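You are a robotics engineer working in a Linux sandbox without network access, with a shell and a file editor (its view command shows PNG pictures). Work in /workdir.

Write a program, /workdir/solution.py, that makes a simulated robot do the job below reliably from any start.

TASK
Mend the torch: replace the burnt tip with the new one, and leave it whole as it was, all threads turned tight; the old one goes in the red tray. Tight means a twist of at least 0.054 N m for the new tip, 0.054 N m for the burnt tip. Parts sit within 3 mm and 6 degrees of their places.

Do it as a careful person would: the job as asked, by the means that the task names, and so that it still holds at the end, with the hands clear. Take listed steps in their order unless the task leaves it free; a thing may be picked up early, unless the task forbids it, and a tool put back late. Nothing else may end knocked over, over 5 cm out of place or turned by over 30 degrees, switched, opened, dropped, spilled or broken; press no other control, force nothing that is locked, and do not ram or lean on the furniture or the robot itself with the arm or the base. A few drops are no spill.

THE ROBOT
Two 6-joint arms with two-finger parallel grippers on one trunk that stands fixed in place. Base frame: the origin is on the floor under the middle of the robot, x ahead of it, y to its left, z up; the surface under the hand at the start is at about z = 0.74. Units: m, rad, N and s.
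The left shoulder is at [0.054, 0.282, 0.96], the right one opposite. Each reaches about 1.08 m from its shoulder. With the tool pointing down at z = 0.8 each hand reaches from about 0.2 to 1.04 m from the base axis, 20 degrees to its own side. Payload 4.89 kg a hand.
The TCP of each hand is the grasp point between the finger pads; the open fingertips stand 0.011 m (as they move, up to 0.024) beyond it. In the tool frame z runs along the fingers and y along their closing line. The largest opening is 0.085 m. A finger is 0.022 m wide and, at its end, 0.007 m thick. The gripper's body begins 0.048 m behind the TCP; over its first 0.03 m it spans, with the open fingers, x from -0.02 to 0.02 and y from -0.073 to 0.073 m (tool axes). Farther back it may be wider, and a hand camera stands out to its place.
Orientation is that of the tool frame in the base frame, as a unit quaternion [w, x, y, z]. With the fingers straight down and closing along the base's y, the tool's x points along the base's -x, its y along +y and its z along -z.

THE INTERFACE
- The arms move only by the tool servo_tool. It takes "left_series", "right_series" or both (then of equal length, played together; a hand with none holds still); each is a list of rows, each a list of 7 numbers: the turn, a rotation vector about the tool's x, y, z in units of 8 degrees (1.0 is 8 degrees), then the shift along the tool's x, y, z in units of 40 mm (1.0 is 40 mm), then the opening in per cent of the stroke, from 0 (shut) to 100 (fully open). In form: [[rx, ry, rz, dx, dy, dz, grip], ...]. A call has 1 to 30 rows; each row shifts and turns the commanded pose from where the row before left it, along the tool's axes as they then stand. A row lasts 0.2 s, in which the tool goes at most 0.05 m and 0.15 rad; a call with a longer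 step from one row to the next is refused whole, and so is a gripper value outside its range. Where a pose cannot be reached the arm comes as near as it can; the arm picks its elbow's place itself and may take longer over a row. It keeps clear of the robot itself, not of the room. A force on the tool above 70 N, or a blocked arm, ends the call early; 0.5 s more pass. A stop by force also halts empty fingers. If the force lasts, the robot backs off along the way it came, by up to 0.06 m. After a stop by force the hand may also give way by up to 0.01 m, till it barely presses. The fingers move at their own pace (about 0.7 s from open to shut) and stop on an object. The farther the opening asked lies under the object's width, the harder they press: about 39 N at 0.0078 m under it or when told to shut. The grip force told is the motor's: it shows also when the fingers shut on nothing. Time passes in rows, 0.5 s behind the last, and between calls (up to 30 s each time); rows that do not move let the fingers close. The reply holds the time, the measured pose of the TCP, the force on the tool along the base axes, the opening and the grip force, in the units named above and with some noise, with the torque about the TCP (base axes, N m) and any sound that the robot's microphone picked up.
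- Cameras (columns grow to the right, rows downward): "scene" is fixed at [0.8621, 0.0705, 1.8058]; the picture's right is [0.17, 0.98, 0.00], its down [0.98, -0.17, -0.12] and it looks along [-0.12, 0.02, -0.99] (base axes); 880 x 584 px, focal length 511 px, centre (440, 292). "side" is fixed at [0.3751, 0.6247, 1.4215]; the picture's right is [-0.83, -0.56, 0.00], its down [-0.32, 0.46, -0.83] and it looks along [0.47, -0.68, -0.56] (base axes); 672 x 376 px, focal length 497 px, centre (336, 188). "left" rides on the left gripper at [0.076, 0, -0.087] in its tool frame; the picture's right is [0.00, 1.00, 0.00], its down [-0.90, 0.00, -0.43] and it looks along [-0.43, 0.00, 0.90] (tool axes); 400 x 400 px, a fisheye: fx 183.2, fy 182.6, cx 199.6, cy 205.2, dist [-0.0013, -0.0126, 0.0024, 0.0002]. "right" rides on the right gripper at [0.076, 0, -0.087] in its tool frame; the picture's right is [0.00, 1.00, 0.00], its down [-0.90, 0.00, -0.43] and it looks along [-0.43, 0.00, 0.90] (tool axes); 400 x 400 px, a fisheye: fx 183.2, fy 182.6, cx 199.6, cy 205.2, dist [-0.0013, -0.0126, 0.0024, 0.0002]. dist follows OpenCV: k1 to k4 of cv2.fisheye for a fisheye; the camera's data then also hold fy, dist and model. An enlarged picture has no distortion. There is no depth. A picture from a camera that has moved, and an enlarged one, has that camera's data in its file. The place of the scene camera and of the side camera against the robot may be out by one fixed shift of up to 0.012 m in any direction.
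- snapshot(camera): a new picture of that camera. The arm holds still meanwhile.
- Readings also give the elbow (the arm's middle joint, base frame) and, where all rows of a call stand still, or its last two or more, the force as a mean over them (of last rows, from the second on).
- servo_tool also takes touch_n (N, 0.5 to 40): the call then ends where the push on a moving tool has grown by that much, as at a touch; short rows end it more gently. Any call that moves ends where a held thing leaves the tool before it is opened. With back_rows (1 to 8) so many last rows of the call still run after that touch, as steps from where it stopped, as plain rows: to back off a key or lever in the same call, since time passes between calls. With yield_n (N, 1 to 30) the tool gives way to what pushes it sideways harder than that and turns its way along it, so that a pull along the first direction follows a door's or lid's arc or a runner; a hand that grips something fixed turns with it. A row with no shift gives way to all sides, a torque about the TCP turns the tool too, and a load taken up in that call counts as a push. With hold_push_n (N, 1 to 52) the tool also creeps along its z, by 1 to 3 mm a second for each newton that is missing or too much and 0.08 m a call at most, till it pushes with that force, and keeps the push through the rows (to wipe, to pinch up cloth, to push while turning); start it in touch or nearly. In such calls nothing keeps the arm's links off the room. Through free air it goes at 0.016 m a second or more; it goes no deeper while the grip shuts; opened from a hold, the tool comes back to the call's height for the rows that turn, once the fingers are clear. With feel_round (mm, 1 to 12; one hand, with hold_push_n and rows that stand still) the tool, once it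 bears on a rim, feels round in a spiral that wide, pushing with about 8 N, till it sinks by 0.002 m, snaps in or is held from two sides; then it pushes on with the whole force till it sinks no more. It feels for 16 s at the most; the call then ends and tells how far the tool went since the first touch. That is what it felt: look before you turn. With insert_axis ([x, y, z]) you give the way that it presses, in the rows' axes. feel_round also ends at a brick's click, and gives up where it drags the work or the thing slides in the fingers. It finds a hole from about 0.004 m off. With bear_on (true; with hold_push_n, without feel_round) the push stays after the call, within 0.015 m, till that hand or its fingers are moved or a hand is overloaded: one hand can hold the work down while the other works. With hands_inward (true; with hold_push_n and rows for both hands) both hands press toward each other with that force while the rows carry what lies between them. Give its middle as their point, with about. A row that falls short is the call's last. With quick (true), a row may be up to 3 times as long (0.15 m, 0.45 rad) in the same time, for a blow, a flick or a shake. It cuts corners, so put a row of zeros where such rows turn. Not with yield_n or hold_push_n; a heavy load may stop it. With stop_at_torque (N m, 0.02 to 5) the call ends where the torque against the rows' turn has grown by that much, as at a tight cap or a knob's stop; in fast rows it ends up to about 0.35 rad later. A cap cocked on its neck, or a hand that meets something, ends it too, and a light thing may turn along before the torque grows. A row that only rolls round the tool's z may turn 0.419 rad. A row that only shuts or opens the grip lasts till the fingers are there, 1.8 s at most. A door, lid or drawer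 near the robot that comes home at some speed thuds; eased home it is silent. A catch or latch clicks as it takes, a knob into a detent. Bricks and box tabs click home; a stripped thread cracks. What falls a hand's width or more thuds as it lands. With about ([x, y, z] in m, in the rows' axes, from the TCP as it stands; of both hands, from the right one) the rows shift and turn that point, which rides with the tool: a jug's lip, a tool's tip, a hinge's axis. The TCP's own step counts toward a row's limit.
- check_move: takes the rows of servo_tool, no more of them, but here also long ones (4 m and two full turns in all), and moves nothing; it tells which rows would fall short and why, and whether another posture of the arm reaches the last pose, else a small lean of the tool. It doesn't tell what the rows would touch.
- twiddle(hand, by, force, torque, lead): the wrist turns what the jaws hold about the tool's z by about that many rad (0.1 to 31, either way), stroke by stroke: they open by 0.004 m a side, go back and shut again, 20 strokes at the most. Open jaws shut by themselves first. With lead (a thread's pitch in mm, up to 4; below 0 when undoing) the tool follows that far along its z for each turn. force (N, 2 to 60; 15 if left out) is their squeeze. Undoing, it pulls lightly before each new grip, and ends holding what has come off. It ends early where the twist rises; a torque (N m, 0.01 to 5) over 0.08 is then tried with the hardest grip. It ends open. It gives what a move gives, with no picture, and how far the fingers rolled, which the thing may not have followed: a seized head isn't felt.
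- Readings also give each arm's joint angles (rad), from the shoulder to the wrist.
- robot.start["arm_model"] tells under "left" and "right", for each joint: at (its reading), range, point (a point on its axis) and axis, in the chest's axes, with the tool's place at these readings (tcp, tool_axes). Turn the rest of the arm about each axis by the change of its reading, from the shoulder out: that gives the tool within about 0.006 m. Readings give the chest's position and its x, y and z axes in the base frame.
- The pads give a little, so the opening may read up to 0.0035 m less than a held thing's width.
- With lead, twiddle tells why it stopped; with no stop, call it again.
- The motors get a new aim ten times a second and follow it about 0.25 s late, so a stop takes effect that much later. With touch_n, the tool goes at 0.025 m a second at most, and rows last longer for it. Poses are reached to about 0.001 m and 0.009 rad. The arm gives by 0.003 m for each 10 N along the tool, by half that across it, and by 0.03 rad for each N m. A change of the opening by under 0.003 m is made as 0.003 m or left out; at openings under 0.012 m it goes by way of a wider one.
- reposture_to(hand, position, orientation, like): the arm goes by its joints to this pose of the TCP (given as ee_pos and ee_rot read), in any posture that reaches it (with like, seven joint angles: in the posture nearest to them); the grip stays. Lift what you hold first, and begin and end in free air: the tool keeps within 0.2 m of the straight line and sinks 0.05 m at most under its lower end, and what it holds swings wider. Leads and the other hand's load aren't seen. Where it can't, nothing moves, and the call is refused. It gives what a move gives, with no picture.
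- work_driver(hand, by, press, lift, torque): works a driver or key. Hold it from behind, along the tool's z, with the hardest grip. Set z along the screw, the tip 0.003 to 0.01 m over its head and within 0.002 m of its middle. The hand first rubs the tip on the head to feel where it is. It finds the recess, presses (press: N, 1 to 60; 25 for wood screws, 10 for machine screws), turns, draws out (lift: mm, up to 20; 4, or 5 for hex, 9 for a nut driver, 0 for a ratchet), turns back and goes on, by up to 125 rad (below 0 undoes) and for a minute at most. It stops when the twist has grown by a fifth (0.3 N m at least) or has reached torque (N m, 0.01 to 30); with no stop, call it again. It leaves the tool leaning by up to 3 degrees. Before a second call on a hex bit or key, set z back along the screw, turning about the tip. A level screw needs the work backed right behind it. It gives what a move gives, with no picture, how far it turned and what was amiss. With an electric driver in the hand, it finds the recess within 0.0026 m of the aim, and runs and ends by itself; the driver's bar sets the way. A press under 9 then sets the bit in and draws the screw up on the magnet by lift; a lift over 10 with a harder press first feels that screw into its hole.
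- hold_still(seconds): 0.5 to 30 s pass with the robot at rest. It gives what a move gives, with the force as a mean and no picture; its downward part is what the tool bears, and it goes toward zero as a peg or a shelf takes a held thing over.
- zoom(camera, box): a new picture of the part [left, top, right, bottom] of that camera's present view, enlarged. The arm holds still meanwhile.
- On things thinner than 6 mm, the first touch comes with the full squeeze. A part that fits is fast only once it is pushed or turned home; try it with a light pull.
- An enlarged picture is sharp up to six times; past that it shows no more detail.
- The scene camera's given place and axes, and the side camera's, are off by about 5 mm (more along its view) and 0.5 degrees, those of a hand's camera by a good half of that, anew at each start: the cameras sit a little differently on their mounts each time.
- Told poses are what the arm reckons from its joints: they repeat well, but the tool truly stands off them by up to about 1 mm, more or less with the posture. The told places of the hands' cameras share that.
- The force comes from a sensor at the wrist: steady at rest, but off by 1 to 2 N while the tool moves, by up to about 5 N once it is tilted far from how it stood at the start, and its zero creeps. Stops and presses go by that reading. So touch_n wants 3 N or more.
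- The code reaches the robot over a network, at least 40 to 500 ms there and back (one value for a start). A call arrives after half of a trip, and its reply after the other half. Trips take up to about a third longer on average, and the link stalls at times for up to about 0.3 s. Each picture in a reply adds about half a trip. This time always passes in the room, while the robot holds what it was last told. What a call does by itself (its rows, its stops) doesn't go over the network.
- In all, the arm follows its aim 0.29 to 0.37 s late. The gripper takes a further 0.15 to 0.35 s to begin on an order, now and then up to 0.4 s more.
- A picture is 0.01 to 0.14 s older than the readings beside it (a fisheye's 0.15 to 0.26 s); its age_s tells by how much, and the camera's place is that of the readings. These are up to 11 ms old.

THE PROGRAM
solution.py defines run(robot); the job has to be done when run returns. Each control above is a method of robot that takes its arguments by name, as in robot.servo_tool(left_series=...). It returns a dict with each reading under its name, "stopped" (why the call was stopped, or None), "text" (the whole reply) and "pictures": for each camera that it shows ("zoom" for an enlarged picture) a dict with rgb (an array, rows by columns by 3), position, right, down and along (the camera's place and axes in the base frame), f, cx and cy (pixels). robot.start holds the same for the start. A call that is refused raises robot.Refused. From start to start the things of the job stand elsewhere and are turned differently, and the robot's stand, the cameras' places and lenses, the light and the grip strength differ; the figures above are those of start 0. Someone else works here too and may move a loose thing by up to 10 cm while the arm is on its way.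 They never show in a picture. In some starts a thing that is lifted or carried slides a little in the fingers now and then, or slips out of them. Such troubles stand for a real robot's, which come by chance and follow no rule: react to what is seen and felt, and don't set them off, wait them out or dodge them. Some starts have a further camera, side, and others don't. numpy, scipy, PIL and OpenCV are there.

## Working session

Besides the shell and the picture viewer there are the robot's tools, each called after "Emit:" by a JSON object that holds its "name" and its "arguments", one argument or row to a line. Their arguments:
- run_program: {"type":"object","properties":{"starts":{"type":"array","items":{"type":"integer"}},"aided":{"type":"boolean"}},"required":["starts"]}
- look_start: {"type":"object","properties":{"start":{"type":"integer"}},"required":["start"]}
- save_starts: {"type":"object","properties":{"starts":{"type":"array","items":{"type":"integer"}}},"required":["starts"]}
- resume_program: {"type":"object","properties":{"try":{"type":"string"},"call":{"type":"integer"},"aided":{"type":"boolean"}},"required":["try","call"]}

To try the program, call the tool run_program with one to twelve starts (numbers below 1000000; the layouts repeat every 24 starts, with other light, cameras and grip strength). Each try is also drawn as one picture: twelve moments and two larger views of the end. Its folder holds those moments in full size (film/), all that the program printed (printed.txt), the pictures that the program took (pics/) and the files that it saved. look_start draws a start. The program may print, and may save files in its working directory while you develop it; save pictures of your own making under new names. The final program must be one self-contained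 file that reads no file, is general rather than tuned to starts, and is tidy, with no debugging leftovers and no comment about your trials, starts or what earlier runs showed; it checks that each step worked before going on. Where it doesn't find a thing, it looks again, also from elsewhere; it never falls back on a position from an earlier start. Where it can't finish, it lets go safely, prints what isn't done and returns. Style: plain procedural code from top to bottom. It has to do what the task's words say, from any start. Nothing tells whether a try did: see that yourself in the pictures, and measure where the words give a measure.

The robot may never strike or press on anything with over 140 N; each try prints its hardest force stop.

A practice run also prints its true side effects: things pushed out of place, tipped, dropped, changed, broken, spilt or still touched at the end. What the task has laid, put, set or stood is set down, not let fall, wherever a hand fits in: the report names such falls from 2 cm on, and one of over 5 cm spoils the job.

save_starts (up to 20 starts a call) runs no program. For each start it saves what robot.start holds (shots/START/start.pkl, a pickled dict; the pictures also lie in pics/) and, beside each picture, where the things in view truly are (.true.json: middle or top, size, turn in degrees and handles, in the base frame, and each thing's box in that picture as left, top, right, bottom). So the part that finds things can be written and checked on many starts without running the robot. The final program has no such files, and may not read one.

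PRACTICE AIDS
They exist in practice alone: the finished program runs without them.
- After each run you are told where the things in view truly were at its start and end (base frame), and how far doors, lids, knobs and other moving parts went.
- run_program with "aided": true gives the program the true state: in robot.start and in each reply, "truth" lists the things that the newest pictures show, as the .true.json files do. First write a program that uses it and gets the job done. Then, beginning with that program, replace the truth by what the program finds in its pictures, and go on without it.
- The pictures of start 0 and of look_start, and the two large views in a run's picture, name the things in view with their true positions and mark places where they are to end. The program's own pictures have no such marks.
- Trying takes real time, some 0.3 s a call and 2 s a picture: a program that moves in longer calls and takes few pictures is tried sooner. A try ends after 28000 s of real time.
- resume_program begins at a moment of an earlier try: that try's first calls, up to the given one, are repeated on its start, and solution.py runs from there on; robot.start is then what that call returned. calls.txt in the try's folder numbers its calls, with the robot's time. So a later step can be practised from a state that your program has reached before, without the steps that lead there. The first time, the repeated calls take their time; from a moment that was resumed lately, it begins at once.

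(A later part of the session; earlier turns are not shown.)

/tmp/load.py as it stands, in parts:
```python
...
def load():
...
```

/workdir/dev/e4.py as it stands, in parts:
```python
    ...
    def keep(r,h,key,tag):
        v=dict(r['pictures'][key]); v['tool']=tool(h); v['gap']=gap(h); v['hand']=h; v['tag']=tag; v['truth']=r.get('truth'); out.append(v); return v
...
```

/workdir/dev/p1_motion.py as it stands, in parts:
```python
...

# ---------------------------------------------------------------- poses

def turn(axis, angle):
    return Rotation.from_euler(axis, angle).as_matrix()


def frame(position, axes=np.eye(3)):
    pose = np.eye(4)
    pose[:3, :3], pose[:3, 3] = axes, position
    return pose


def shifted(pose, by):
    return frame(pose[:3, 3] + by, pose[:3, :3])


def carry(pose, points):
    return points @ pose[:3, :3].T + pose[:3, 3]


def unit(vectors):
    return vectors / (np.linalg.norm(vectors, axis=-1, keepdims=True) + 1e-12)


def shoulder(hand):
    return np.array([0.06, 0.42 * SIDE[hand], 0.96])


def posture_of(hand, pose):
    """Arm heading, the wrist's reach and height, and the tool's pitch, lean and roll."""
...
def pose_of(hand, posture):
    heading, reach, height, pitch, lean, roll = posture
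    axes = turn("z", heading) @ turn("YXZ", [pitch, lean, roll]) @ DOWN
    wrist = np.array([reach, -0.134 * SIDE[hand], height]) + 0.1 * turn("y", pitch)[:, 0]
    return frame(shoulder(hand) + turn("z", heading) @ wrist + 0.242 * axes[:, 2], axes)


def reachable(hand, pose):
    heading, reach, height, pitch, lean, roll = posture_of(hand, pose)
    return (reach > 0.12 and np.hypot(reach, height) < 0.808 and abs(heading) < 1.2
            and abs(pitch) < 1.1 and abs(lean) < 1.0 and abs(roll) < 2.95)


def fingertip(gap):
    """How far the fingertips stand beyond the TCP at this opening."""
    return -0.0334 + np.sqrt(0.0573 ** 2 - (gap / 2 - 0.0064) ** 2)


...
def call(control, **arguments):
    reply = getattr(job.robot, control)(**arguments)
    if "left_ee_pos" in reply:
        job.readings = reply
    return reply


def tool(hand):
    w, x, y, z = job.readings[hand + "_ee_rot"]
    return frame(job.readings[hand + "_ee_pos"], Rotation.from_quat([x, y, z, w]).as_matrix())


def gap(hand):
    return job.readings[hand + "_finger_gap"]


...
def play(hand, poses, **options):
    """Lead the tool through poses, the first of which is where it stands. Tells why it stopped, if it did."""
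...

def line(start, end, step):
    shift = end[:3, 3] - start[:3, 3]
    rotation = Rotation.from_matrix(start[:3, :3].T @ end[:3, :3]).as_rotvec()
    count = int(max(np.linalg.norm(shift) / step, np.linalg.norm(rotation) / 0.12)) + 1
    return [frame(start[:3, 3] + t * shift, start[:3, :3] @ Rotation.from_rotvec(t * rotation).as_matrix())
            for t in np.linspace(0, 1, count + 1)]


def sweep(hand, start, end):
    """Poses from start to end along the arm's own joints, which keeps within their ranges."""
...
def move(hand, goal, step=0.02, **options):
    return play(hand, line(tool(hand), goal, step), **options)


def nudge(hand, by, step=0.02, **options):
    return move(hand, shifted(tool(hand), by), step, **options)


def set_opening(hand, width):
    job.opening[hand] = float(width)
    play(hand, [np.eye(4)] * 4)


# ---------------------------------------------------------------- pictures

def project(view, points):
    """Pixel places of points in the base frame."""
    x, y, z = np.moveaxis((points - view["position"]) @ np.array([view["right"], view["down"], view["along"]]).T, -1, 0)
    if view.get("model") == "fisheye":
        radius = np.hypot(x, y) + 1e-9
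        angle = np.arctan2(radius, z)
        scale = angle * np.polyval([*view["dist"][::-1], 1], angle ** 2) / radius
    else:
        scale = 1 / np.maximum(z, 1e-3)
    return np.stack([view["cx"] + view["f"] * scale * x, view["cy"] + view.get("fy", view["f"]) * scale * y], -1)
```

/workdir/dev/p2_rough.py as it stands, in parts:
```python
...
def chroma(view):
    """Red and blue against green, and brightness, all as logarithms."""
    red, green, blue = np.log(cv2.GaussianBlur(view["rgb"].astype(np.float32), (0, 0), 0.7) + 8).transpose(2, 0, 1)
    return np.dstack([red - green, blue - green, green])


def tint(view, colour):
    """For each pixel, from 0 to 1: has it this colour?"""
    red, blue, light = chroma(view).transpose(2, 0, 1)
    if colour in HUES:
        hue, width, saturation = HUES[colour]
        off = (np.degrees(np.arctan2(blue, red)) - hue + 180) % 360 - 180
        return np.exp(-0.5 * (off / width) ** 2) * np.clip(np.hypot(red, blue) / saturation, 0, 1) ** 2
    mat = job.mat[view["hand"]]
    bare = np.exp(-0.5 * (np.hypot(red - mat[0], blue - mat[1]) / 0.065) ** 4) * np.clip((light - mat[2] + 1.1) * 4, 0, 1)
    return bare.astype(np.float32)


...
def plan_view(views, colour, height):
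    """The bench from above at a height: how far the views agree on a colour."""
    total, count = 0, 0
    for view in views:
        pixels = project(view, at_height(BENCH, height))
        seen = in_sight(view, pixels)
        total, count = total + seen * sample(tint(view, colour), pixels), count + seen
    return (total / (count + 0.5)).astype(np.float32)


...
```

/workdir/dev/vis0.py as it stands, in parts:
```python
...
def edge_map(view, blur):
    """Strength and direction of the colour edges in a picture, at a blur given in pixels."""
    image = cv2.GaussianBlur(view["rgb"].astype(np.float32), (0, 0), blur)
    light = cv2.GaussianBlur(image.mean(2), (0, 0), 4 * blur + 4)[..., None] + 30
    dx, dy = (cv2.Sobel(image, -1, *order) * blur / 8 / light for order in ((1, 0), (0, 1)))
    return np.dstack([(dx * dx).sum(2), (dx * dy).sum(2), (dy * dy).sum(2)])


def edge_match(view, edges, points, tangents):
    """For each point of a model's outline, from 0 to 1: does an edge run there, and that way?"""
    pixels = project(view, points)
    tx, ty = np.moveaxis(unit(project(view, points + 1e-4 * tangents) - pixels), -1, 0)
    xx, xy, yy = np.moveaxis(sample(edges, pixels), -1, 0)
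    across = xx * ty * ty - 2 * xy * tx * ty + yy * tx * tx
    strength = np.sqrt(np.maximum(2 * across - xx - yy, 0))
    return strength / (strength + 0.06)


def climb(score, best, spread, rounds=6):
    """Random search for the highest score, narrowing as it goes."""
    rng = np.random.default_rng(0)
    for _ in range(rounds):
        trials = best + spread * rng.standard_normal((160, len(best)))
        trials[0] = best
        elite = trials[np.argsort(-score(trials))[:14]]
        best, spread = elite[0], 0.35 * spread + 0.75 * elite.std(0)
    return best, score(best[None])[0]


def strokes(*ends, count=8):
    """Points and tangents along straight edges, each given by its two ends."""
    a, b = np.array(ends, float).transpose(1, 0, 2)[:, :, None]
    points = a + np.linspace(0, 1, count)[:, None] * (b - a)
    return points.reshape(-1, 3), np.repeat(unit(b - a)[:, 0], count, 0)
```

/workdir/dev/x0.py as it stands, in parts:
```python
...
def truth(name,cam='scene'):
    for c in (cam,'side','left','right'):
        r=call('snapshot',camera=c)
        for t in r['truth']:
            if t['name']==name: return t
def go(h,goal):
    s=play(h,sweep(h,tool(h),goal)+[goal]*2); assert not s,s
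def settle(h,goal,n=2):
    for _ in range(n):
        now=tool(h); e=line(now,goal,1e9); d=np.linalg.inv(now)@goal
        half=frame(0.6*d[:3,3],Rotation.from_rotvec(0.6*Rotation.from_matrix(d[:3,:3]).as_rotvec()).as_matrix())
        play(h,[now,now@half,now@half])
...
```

View /tmp/a.png

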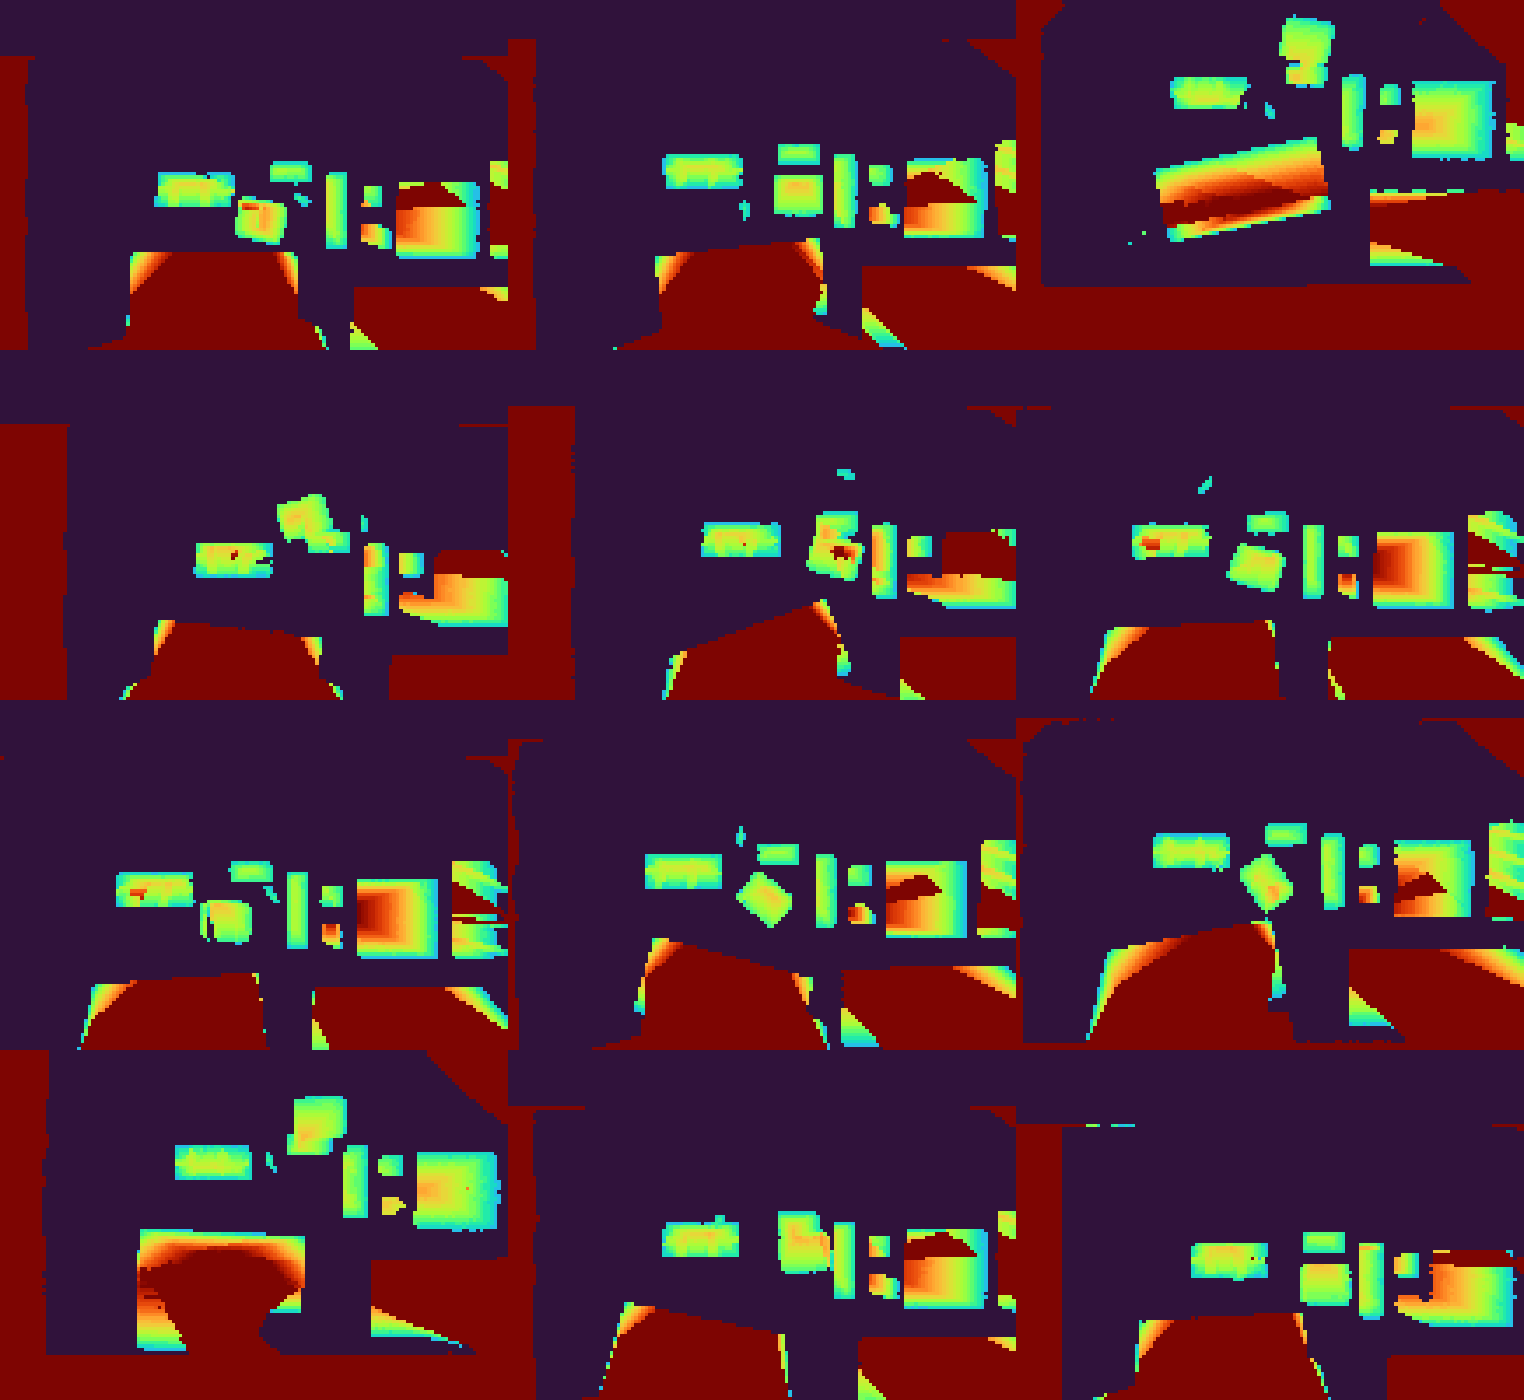

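```bash
cd /workdir/dev; cat > a_head.py <<'E'
"""Replace the burnt tip of a welding torch.

The hand cameras survey the bench. The new tip is stood on end where it can be taken from above; shroud and
diffuser are lifted off and stood aside; the burnt tip is unscrewed and laid in the red tray; then the new tip,
the diffuser and the shroud go onto the torch. Every part is looked at before it is taken and after it is let go.
"""
from itertools import product
from types import SimpleNamespace

import cv2
import numpy as np
from scipy import ndimage
from scipy.spatial import cKDTree
from scipy.spatial.transform import Rotation

UP = np.array([0.0, 0.0, 1.0])
DOWN = np.diag([-1.0, 1.0, -1.0])       # tool axes with the fingers straight down
SIDE = {"left": 1, "right": -1}
STROKE = 0.085
TABLE = 0.74
HEADINGS = np.radians(np.arange(0, 360, 30))

# A part's frame has its origin at the foot and z along the part. Profile: (height, radius) in mm. Hold: height of
# the TCP over the foot when taken from above. Seat: height of the foot over the bench when on the torch.
TIP_PROFILE = [(0, 3.2), (0.6, 3.75), (8, 3.75), (8, 6.5), (24, 6.5), (24, 4.5), (39, 4.5), (44, 2.9)]
PARTS = {
    "shroud": dict(colour="steel", profile=[(0, 13.5), (66, 13.5), (69, 11.7), (69, 9.7)],
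                   length=0.069, width=0.027, hold=0.055, seat=0.095, push=20),
    "diffuser": dict(colour="white", profile=[(0, 10), (34, 10)],
                     length=0.034, width=0.02, hold=0.032, seat=0.113, push=8),
    "burnt tip": dict(colour="dark", profile=TIP_PROFILE, length=0.044, width=0.012, hold=0.035, seat=0.117, push=8),
    "new tip": dict(colour="copper", profile=TIP_PROFILE, length=0.044, width=0.012, hold=0.035, seat=0.117, push=8),
}
PITCH = 1.25                            # of the tip's thread, in mm
THREAD = 0.005                          # how far the tip sinks as it is screwed home
TIGHT = 0.1                             # N m

job = SimpleNamespace()                 # all that is known of the robot and the bench


class Trouble(Exception):
    """A step did not work out."""


E
python3 - <<'E'
s=open('p1_motion.py').read()
s=s[s.index('# ---------------------------------------------------------------- poses'):s.index('# ---------------------------------------------------------------- pictures')]
s=s.replace('abs(pitch) < 1.1 and abs(lean) < 1.0','abs(pitch) < 1.0 and abs(lean) < 0.9')
s=s.replace('''def nudge(hand, by, step=0.02, **options):
    return move(hand, shifted(tool(hand), by), step, **options)
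''','''def settle(hand, goal):
    """Work off what is left of the way to a pose, by parts, since the joints have some play."""
    for _ in range(3):
        start = tool(hand)
        shift, rotation = difference(start, goal)
        if np.linalg.norm(shift) < 0.0005 and np.linalg.norm(rotation) < 0.008:
            return
        move(hand, frame(start[:3, 3] + 0.6 * shift, start[:3, :3] @ Rotation.from_rotvec(0.6 * rotation).as_matrix()))
''')
s=s.replace('''def line(start, end, step):
    shift = end[:3, 3] - start[:3, 3]
    rotation = Rotation.from_matrix(start[:3, :3].T @ end[:3, :3]).as_rotvec()
''','''def line(start, end, step):
    shift, rotation = difference(start, end)
''')
s=s.replace('''def carry(pose''','''def difference(start, end):
    return end[:3, 3] - start[:3, 3], Rotation.from_matrix(start[:3, :3].T @ end[:3, :3]).as_rotvec()


def carry(pose''')
open('b_motion.py','w').write(s)
E
cat > c_room.py <<'E'
# ---------------------------------------------------------------- keeping clear

def block(x, y, z, step=0.004):
    """Points that fill a box, given its ranges along the three axes."""
    axes = [np.linspace(low, high, int(np.ceil((high - low) / step)) + 1) for low, high in (x, y, z)]
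    return np.stack(np.meshgrid(*axes, indexing="ij"), -1).reshape(-1, 3)


# The torch's frame stands on the bench under the head, with x toward the tail.
TORCH = np.concatenate([block((start, end), (-half, half), heights) for start, end, half, heights in (
    (0.032, 0.22, 0.04, (0, 0.008)), (0.092, 0.111, 0.028, (0, 0.066)), (0.171, 0.19, 0.028, (0, 0.066)),
    (0.07, 0.255, 0.017, (0.021, 0.055)), (0.115, 0.167, 0.014, (0.055, 0.072)), (0.02, 0.07, 0.009, (0.029, 0.056)),
    (-0.011, 0.024, 0.011, (0.045, 0.11)), (-0.006, 0.006, 0.006, (0.11, 0.125)))])
TRAY = block((-0.06, 0.06), (-0.045, 0.045), (0, 0.03))
TRAY = TRAY[(np.abs(TRAY[:, 0]) > 0.055) | (np.abs(TRAY[:, 1]) > 0.04)]
CELL = 0.003
BENCH = block((0.3, 1.2), (-0.6, 0.69), (0, 0), CELL)[:, :2].reshape(301, -1, 2)
LAYERS = np.arange(0.002, 0.28, 0.009)


def at_height(places, height):
    return np.concatenate([places, np.zeros_like(places[..., :1]) + job.table + height], -1)


def voxels():
    return np.stack([at_height(BENCH[::3, ::3], height) for height in LAYERS], 2)


def skin(part):
    """Points on a part, in its own frame."""
    heights, radii = np.array(part.profile).T / 1000
    levels = np.union1d(heights, np.arange(0, part.length, 0.004))
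    return np.array([turn("z", angle) @ [radius, 0, level]
                     for level, radius in zip(levels, np.interp(levels, heights, radii)) for angle in HEADINGS])


def claim(points):
    """These points are a known thing: its place need no longer count as taken by an unknown one."""
    job.solid[cKDTree(points[:, :2]).query(BENCH[::3, ::3])[0] < 0.012] = False


def map_obstacles(without=None):
    points = [voxels()[job.solid], carry(job.torch, TORCH), carry(job.tray, TRAY)]
    points += [carry(part.pose, part.skin) for part in job.parts
               if part.pose is not None and part is not without and part is not job.held]
    job.obstacles = cKDTree(np.concatenate(points))


def gripper(opening):
    """Points of the gripper in the tool frame, each with the distance that it has to keep."""
    if opening not in job.grippers:
        y, z = opening / 2, fingertip(opening)
        fingers = [(block((-0.011, 0.011), (y, y + 0.007), (z - 0.007, z), 0.007), 0.0015),
                   (block((-0.011, 0.011), (y, y + 0.014), (z - 0.037, z - 0.008), 0.008), 0.0025),
                   (block((-0.018, 0.018), (y, y + 0.031), (-0.048, z - 0.039), 0.016), 0.004),
                   (block((-0.02, 0.02), (0.01, 0.066), (-0.085, -0.055), 0.02), 0.008)]
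        pieces = fingers + [(points * [1, -1, 1], margin) for points, margin in fingers] + [
            (block((-0.055, -0.03), (-0.02, 0.02), (-0.14, -0.085), 0.025), 0.008),
            (block((0.04, 0.099), (-0.014, 0.014), (-0.127, -0.085), 0.02), 0.008),
            (block((0, 0), (0, 0), (-0.242, -0.1), 0.03), 0.055)]
        job.grippers[opening] = np.concatenate([np.c_[points, np.full(len(points), margin)] for points, margin in pieces])
    return job.grippers[opening]


def forearm(hand, pose):
    """Points along the wrist's housings and the forearm."""
    heading, reach, height = posture_of(hand, pose)[:3]
    rise = np.arctan2(height, reach) + np.arccos(np.clip((reach ** 2 + height ** 2 + 0.027) / (0.85 * np.hypot(reach, height)), -1, 1))
    elbow, wrist = 0.425 * np.array([np.cos(rise), 0, np.sin(rise)]), np.array([reach, 0, height])
    across = np.array([0, 0.1 * SIDE[hand], 0])
    points = np.r_[np.linspace(wrist, elbow, 8), np.linspace(wrist + 0.2 * across, wrist - 1.34 * across, 4)]
    return carry(frame(shoulder(hand), turn("z", heading)), points)


def room(hand, pose, opening, load=None):
    """The least distance to spare between the arm, with any load, and the things on the bench."""
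    if not reachable(hand, pose):
        return -1.0
    shape, arm = gripper(opening), forearm(hand, pose)
    points, margins = np.r_[carry(pose, shape[:, :3]), arm], np.r_[shape[:, 3], np.full(len(arm), 0.065)]
    if (points[:, 2] - margins).min() < job.table - 0.001:
        return -1.0
    if load is not None:
        points = np.r_[points, carry(pose @ job.in_hand, load.skin[::5])]
        margins = np.r_[margins, np.full(len(points) - len(margins), 0.002)]
    return min(0.03, (job.obstacles.query(points, distance_upper_bound=0.1)[0] - margins).min())


def choose(choices, opening, hover):
    """Of (hand, pose, merit, ...) the one with most merit and room, on the way down from hover too; or None."""
    best, most = None, -np.inf
    for choice in sorted(choices, key=lambda choice: -choice[2]):
        hand, pose, merit = choice[:3]
        if merit + 0.015 <= most:
            break
        if any(np.abs(pose - failed).max() < 0.05 for failed in job.failed):
            continue
        spare = 0.015
        for height in np.linspace(0, hover, int(hover / 0.02) + 2):
            if spare > 0 and spare + merit > most:
                spare = min(spare, room(hand, shifted(pose, height * UP), opening))
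        if spare > 0 and spare + merit > most:
            best, most = choice, spare + merit
    return best


def raised(hand, pose, level, pulled_in):
    posture = posture_of(hand, shifted(pose, (level - pose[2, 3]) * UP))
    posture[1] = min(posture[1], np.sqrt(0.8 ** 2 - posture[2] ** 2) - pulled_in)
    return pose_of(hand, posture)


def travel(hand, goal):
    """Take the tool to a pose through free air, by the lowest way that is clear."""
    start, opening = tool(hand), round(max(gap(hand), job.opening[hand]), 3)
    wanted = min(0.015, *(room(hand, pose, opening, job.held) - 0.002 for pose in (start, goal)))
    best, most = None, min(wanted, 0) - 1e-6
    for pulled_in, lift in product((0, 0.15), (0, 0.03, 0.06, 0.1, 0.15, 0.2, 0.28)):
        level = max(start[2, 3], goal[2, 3]) + lift
        corners = [start, raised(hand, start, level, pulled_in), raised(hand, goal, level, pulled_in), goal]
        route = [pose for a, b in zip(corners, corners[1:]) for pose in sweep(hand, a, b)]
        spare = min(room(hand, pose, opening, job.held) for pose in route)
        if spare > most:
            best, most = route, spare
        if spare >= wanted:
            break
    if best is None:
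        job.failed.append(goal)
        raise Trouble("the arm finds no clear way")
    stopped = play(hand, best + [goal])
    shift, rotation = difference(tool(hand), goal)
    if stopped or np.linalg.norm(shift) > 0.01 or np.linalg.norm(rotation) > 0.08:
        job.failed.append(goal)
        raise Trouble(f"the {hand} arm did not get where it was sent ({stopped})")


def park(hand):
    job.opening[hand] = STROKE
    travel(hand, frame([0.33, 0.36 * SIDE[hand], 1.12], DOWN))


def use(hand):
    """One arm works at a time, while the other waits at its side."""
    if job.busy not in (None, hand):
        park(job.busy)
    job.busy = hand


E
cat > d_see.py <<'E'
# ---------------------------------------------------------------- pictures

HUES = {"blue": (126, 25, 0.25), "red": (-16, 14, 0.55), "copper": (-49, 15, 0.25), "brass": (-75, 14, 0.35)}


def project(view, points):
    """Pixel places of points in the base frame."""
    x, y, z = np.moveaxis((points - view["position"]) @ np.array([view["right"], view["down"], view["along"]]).T, -1, 0)
    if view.get("model") == "fisheye":
        radius = np.hypot(x, y) + 1e-9
        angle = np.arctan2(radius, z)
        scale = angle * np.polyval([*view["dist"][::-1], 1], angle ** 2) / radius
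    else:
        scale = 1 / np.maximum(z, 1e-3)
    return np.stack([view["cx"] + view["f"] * scale * x, view["cy"] + view.get("fy", view["f"]) * scale * y], -1)


def sample(image, pixels):
    flat = pixels.reshape(-1, pixels.shape[-2], 2).astype(np.float32) - 0.5
    return cv2.remap(image, flat, None, cv2.INTER_LINEAR).reshape(*pixels.shape[:-1], *image.shape[2:])


def as_view(hand, picture):
    """A picture of a hand's camera, with the camera at its measured place."""
    return dict(picture, hand=hand, gap=gap(hand), position=picture["position"] + tool(hand)[:3, :3] @ job.mount[hand])


def snapshot(hand):
    return as_view(hand, call("snapshot", camera=hand)["pictures"][hand])


def zoom(wide, target, half):
    """An enlarged picture of what a wide one shows within half of a target."""
    size = half / np.linalg.norm(target - wide["position"]) * wide["f"]
    middle = np.clip(project(wide, target), size, len(wide["rgb"]) - size)
    reply = call("zoom", camera=wide["hand"], box=[*(middle - size).tolist(), *(middle + size).tolist()])
    return as_view(wide["hand"], reply["pictures"]["zoom"])


def in_sight(view, pixels):
    """Which places of a wide picture lie in its round field and aren't hidden by the fingers."""
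    u, v = np.moveaxis((pixels - [view["cx"], view["cy"]]) / view["f"], -1, 0)
    between = (np.abs(u) < 0.27) & (v < 0.5) & (view["gap"] > 0.08)
    return (np.hypot(u, v) < 1.02) & ((v < (0.13 if view["gap"] > 0.08 else -0.03)) | between)


def chroma(view):
    """Red and blue against green, and brightness, all as logarithms."""
    red, green, blue = np.log(cv2.GaussianBlur(view["rgb"].astype(np.float32), (0, 0), 0.7) + 8).transpose(2, 0, 1)
    return np.dstack([red - green, blue - green, green])


def tint(view, colour):
    """For each pixel, from 0 to 1: has it this colour?"""
    red, blue, light = chroma(view).transpose(2, 0, 1)
    if colour in HUES:
        hue, width, saturation = HUES[colour]
        off = (np.degrees(np.arctan2(blue, red)) - hue + 180) % 360 - 180
        return np.exp(-0.5 * (off / width) ** 2) * np.clip(np.hypot(red, blue) / saturation, 0, 1) ** 2
    mat = job.mat[view["hand"]]
    light = light - mat[2]
    bare = np.exp(-0.5 * (np.hypot(red - mat[0], blue - mat[1]) / 0.065) ** 4) * np.clip(4 * light + 4.4, 0, 1)
    grey = (1 - bare) * np.clip(3 - np.hypot(red, blue) / 0.15, 0, 1)
    return {"mat": bare, "steel": grey, "white": grey * np.clip(3 * light + 1.2, 0, 1),
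            "dark": grey * np.clip(-3 * light - 1.0, 0, 1)}[colour].astype(np.float32)


def edge_map(view, blur):
    """Strength and direction of the colour edges in a picture, at a blur given in pixels."""
    image = cv2.GaussianBlur(view["rgb"].astype(np.float32), (0, 0), blur)
    light = cv2.GaussianBlur(image.mean(2), (0, 0), 4 * blur + 4)[..., None] + 30
    dx, dy = (cv2.Sobel(image, -1, *order) * blur / 8 / light for order in ((1, 0), (0, 1)))
    return np.dstack([(dx * dx).sum(2), (dx * dy).sum(2), (dy * dy).sum(2)])


def edge_match(view, edges, points, tangents):
    """For each point of a model's outline, from 0 to 1: does an edge run there, and that way?"""
    pixels = project(view, points)
    tx, ty = np.moveaxis(unit(project(view, points + 1e-4 * tangents) - pixels), -1, 0)
    xx, xy, yy = np.moveaxis(sample(edges, pixels), -1, 0)
    across = xx * ty * ty - 2 * xy * tx * ty + yy * tx * tx
    strength = np.sqrt(np.maximum(2 * across - xx - yy, 0))
    return strength / (strength + 0.06)


def climb(score, best, spread, rounds=7):
    """Random search for the highest score, narrowing as it goes."""
    for _ in range(rounds):
        trials = best + spread * job.random.standard_normal((160, len(best)))
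        trials[0] = best
        elite = trials[np.argsort(-score(trials))[:14]]
        best, spread = elite[0], 0.35 * spread + 0.75 * elite.std(0)
    return best, score(best[None])[0]


def strokes(ends, step):
    """Points and tangents along straight edges, each given by its two ends."""
    lines = [np.linspace(a, b, int(np.linalg.norm(b - a) / step) + 2) for a, b in np.array(ends, float)]
    return np.concatenate(lines), np.concatenate([unit(np.gradient(points, axis=0)) for points in lines])


# ---------------------------------------------------------------- surveying the bench

# Coloured rectangles by which a thing is known from above: colour, height, from x, to x, half width, weight.
TORCH_PATCHES = [("red", 0.06, 0.123, 0.159, 0.007, 1.0), ("red", 0.06, 0.1, 0.18, 0.03, -1.0),
                 ("blue", 0.008, 0.032, 0.22, 0.04, 4.0), ("blue", 0.008, 0.02, 0.232, 0.052, -4.0),
                 ("brass", 0.038, 0.24, 0.255, 0.008, 0.7)]
TRAY_PATCHES = [("red", height, -half, half, half - 0.015, weight) for height in (0.0, 0.03)
                for half, weight in ((0.06, 2.0), (0.075, -1.5))]


def survey_poses(hand, scatter=0.0):
    for x, y, yaw in ((0.42, 0.2, 2.45), (0.78, 0.3, 2.45), (0.78, 0.1, 2.25), (0.62, 0.12, 0)):
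        x, y = np.array([x, y]) + scatter * job.random.uniform((-1, -0.5), (0, 2))
        yield frame([x, y * SIDE[hand], 1.05], turn("z", yaw * SIDE[hand]) @ DOWN)


def calibrate(hand):
    """Measure where the camera truly sits on the hand, from where it sees the fingertips."""
    use(hand)
    for pose in survey_poses(hand):
        travel(hand, pose)
        set_opening(hand, 0.04)
        pose, y, z = tool(hand), gap(hand) / 2 + 0.0002, fingertip(gap(hand))
        view = zoom(snapshot(hand), carry(pose, 0.012 * UP), 0.032)
        ends = np.array([((0.011, y + 0.002, z), (0.011, y + 0.006, z)), ((-0.008, y, z), (0.007, y, z)),
                         ((-0.011, y, z - 0.004), (-0.011, y, z - 0.025)),
                         ((0.011, y + 0.007, z - 0.002), (0.011, y + 0.007, z - 0.012))])
        ends = carry(pose, np.r_[ends, ends * [1, -1, 1]])
        points = np.linspace(ends[:, 0], ends[:, 1], 10).reshape(-1, 3)
        tangents = np.tile(unit(ends[:, 1] - ends[:, 0]), (10, 1))
        offset = np.zeros(3)
        for blur, spread in ((0.012, 0.003), (0.0056, 0.001), (0.002, 0.0004)):
            edges = edge_map(view, max(1, blur * view["f"]))
            offset, score = climb(lambda trials: edge_match(view, edges, points - trials[:, None], tangents).mean(1),
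                                  offset, np.full(3, spread), 8)
        if score > 0.62:
            job.mount[hand] = offset @ pose[:3, :3]
            return
    raise Trouble(f"the {hand} camera does not make out the fingers")


def carve(view):
    """Whatever a wide view shows against the bare mat is empty, and so is all above it."""
    pixels = project(view, voxels())
    job.solid &= ~(in_sight(view, pixels) & (sample(cv2.erode(tint(view, "mat"), np.ones((2, 2))), pixels) > 0.6))
    job.solid = np.logical_and.accumulate(job.solid, axis=2)


def survey(scatter=0.0):
    views = []
    for hand in sorted(SIDE, key=lambda hand: hand != job.busy):
        use(hand)
        job.opening[hand] = STROKE
        colours = []
        for pose in survey_poses(hand, scatter):
            travel(hand, pose)
            views.append(snapshot(hand))
            pixels = project(views[-1], at_height(BENCH[50:200:4, 100:300:4], 0))
            colours.append(sample(chroma(views[-1]), pixels)[in_sight(views[-1], pixels)])
        job.mat[hand] = np.median(np.concatenate(colours), 0)
    return views


def plan_view(views, colour, height):
    """The bench from above at a height: how far the views agree on a colour."""
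    total, count = 0, 0
    for view in views:
        pixels = project(view, at_height(BENCH, height))
        seen = in_sight(view, pixels)
        total, count = total + seen * sample(tint(view, colour), pixels), count + seen
    return (total / np.maximum(count, min(2, len(views)))).astype(np.float32)


def match_patches(views, patches):
    """The pose on the bench at which coloured rectangles fit best, or None if they fit nowhere."""
    plans = {key: plan_view(views, *key) for key in {patch[:2] for patch in patches}}
    reach = int(max(patch[3] for patch in patches) / CELL) + 12
    grid = np.stack(np.mgrid[-reach:reach + 1, -reach:reach + 1], -1) * CELL
    best, most = None, 1.0
    for yaw in np.radians(np.arange(0, 360, 3)):
        x, y = np.moveaxis(grid @ turn("z", yaw)[:2, :2], -1, 0)
        kernels = dict.fromkeys(plans, 0)
        for colour, height, start, end, half, weight in patches:
            inside = (x > start) & (x < end) & (np.abs(y) < half)
            kernels[colour, height] += weight * inside / inside.sum()
        score = sum(cv2.filter2D(plans[key], -1, kernels[key], borderType=cv2.BORDER_CONSTANT) for key in plans)
        if score.max() > most:
            best, most = frame(at_height(BENCH.reshape(-1, 2)[score.argmax()], 0), turn("z", yaw)), score.max()
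    return best


def sightings(views, part):
    """Places where the wide views show a small patch of the part's colour, the likeliest first."""
    plan = plan_view(views, part.colour, 0.01)
    score = cv2.GaussianBlur(plan, (0, 0), part.width / 3 / CELL) - cv2.GaussianBlur(plan, (0, 0), 1.25 * part.width / CELL)
    peaks = (score == ndimage.maximum_filter(score, 15)) & (score > 0.1)
    return at_height(BENCH[peaks][np.argsort(-score[peaks])], 0.01)


# ---------------------------------------------------------------- looking closely

def outline(part):
    """The part as an eye far out on its y axis sees it: edges, their tangents, points on it and points beside it."""
    profile = np.array(part.profile) / 1000
    sides = [((side * r0, 0, h0), (side * r1, 0, h1))
             for (h0, r0), (h1, r1) in zip(profile, profile[1:]) if h1 - h0 > 0.002 for side in (1, -1)]
    points, tangents = strokes(sides, 0.002)
    for height, radius in profile:
        if np.sum(profile[:, 0] == height) > 1 or height in (0, part.length):
            angles = np.linspace(0, np.pi * (2 if height in (0, part.length) else 1), int(radius / 0.0005), endpoint=False)
            points = np.r_[points, np.c_[radius * np.cos(angles), radius * np.sin(angles), np.full_like(angles, height)]]
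            tangents = np.r_[tangents, np.c_[-np.sin(angles), np.cos(angles), 0 * angles]]
    heights = np.linspace(0.05, 0.95, 12) * part.length
    radii = np.interp(heights, *profile.T)
    on = np.concatenate([np.c_[side * radii, np.sqrt(1 - side ** 2) * radii, heights] for side in (-0.75, 0, 0.75)])
    beside = np.concatenate([np.c_[side * (radii + 0.003), 0 * radii, heights] for side in (-1, 1)])
    return points, tangents, on, beside


def axis_of(trials):
    yaw, rise = trials[..., 3], trials[..., 4]
    return np.stack([np.cos(yaw) * np.cos(rise), np.sin(yaw) * np.cos(rise), np.sin(rise)], -1)


def likeness(part, views, blur):
    """A score for trials (middle x, y, z, yaw, rise) of how well the part's outline and colour fit the views."""
    points, tangents, on, beside = outline(part)
    maps = [(view, edge_map(view, max(1, blur * view["f"])),
             cv2.GaussianBlur(tint(view, part.colour), (0, 0), max(1, blur * view["f"]))) for view in views]

    def score(trials):
        axes, total = axis_of(trials), 0
        feet = (trials[:, :3] - axes * part.length / 2)[:, None]
        for view, edges, colour in maps:
            across = unit(np.cross(view["position"] - trials[:, :3], axes))
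            basis = np.stack([across, np.cross(axes, across), axes], 1)
            inner, outer = (sample(colour, project(view, feet + places @ basis)).mean(1) for places in (on, beside))
            total += edge_match(view, edges, feet + points @ basis, tangents @ basis).mean(1) + 0.5 * (inner - outer)
        return total / len(maps)

    return score


def fit_part(part, views, place, on_torch=False):
    """The pose of the part near a place, standing or lying, that fits the views best; and how well it fits."""
    coarse, middling, fine = (likeness(part, views, blur) for blur in (0.01, 0.004, 0.0015))
    fits = []
    for standing in (True, False)[:1 if on_torch else 2]:
        height = place[2] if on_torch else job.table + (part.length if standing else part.width + 0.004) / 2
        trials = np.array([*place[:2], height, 0, standing * np.pi / 2]) + job.random.uniform(-1, 1, (3000, 5)) * (
            [0.02, 0.02, 0.008 if on_torch else 0, 0, 0] if standing else [0.02, 0.02, 0.003, np.pi, 0])
        spread = np.array([0.002, 0.002, 0.002, 0, 0] if standing else [0.002, 0.002, 0.002, 0.1, 0.1])
        starts = trials[np.argsort(-coarse(trials))[:2]]
        if not standing:
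            starts = np.r_[starts, starts + [0, 0, 0, np.pi, 0]]
        for start in starts:
            fits.append(climb(fine, climb(middling, start, spread)[0], spread / 4))
    best, score = max(fits, key=lambda fit: fit[1])
    rise = best[4] if abs(best[4]) > 0.07 else 0
    axes = turn("ZY", [best[3] + np.pi, rise - np.pi / 2])
    return frame(best[:3] - axes[:, 2] * part.length / 2, axes), score


def look(place, half, hands, distance=0.075):
    """Wide and enlarged views of a place from two sides, by the first of the hands that can reach it."""
    wides, closes = [], []
    map_obstacles()
    while len(closes) < 2:
        choices = []
        for (rank, hand), lean, yaw, offset in product(enumerate(hands), (0, 0.45), HEADINGS, (-0.03, 0.02, 0.07)):
            outward = np.arctan2(*(place - shoulder(hand))[1::-1])
            axes = turn("ZYZ", [outward, -lean, yaw]) @ DOWN
            pose = frame(place - axes @ [offset, 0, distance], axes)
            sight = unit(carry(pose, np.array([0.076, 0, -0.087])) - place)
            if job.held is not None and offset < 0.07 or sight[2] < 0.7:
                continue
            spare = job.obstacles.query(place + np.arange(0.05, 0.15, 0.01)[:, None] * sight)[0].min()
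            apart = np.linalg.norm(sight - unit(closes[0]["position"] - place)) if closes else 0.8 * np.hypot(*sight[:2])
            swing = np.abs(posture_of(hand, pose) - posture_of(hand, tool(hand))).sum()
            choices.append((hand, pose, 2 * min(spare, 0.03) + 0.1 * min(apart, 0.7) - 0.002 * swing - 0.2 * rank))
        choice = choose(choices, STROKE, 0)
        if choice is None:
            raise Trouble("no camera can be brought over the place")
        hands = [choice[0]]
        use(choice[0])
        if job.held is None:
            job.opening[job.busy] = STROKE
        travel(job.busy, choice[1])
        wides.append(snapshot(job.busy))
        closes.append(zoom(wides[-1], place, half))
        carve(wides[-1])
    return wides, closes


E
```

```text
(no output)
```

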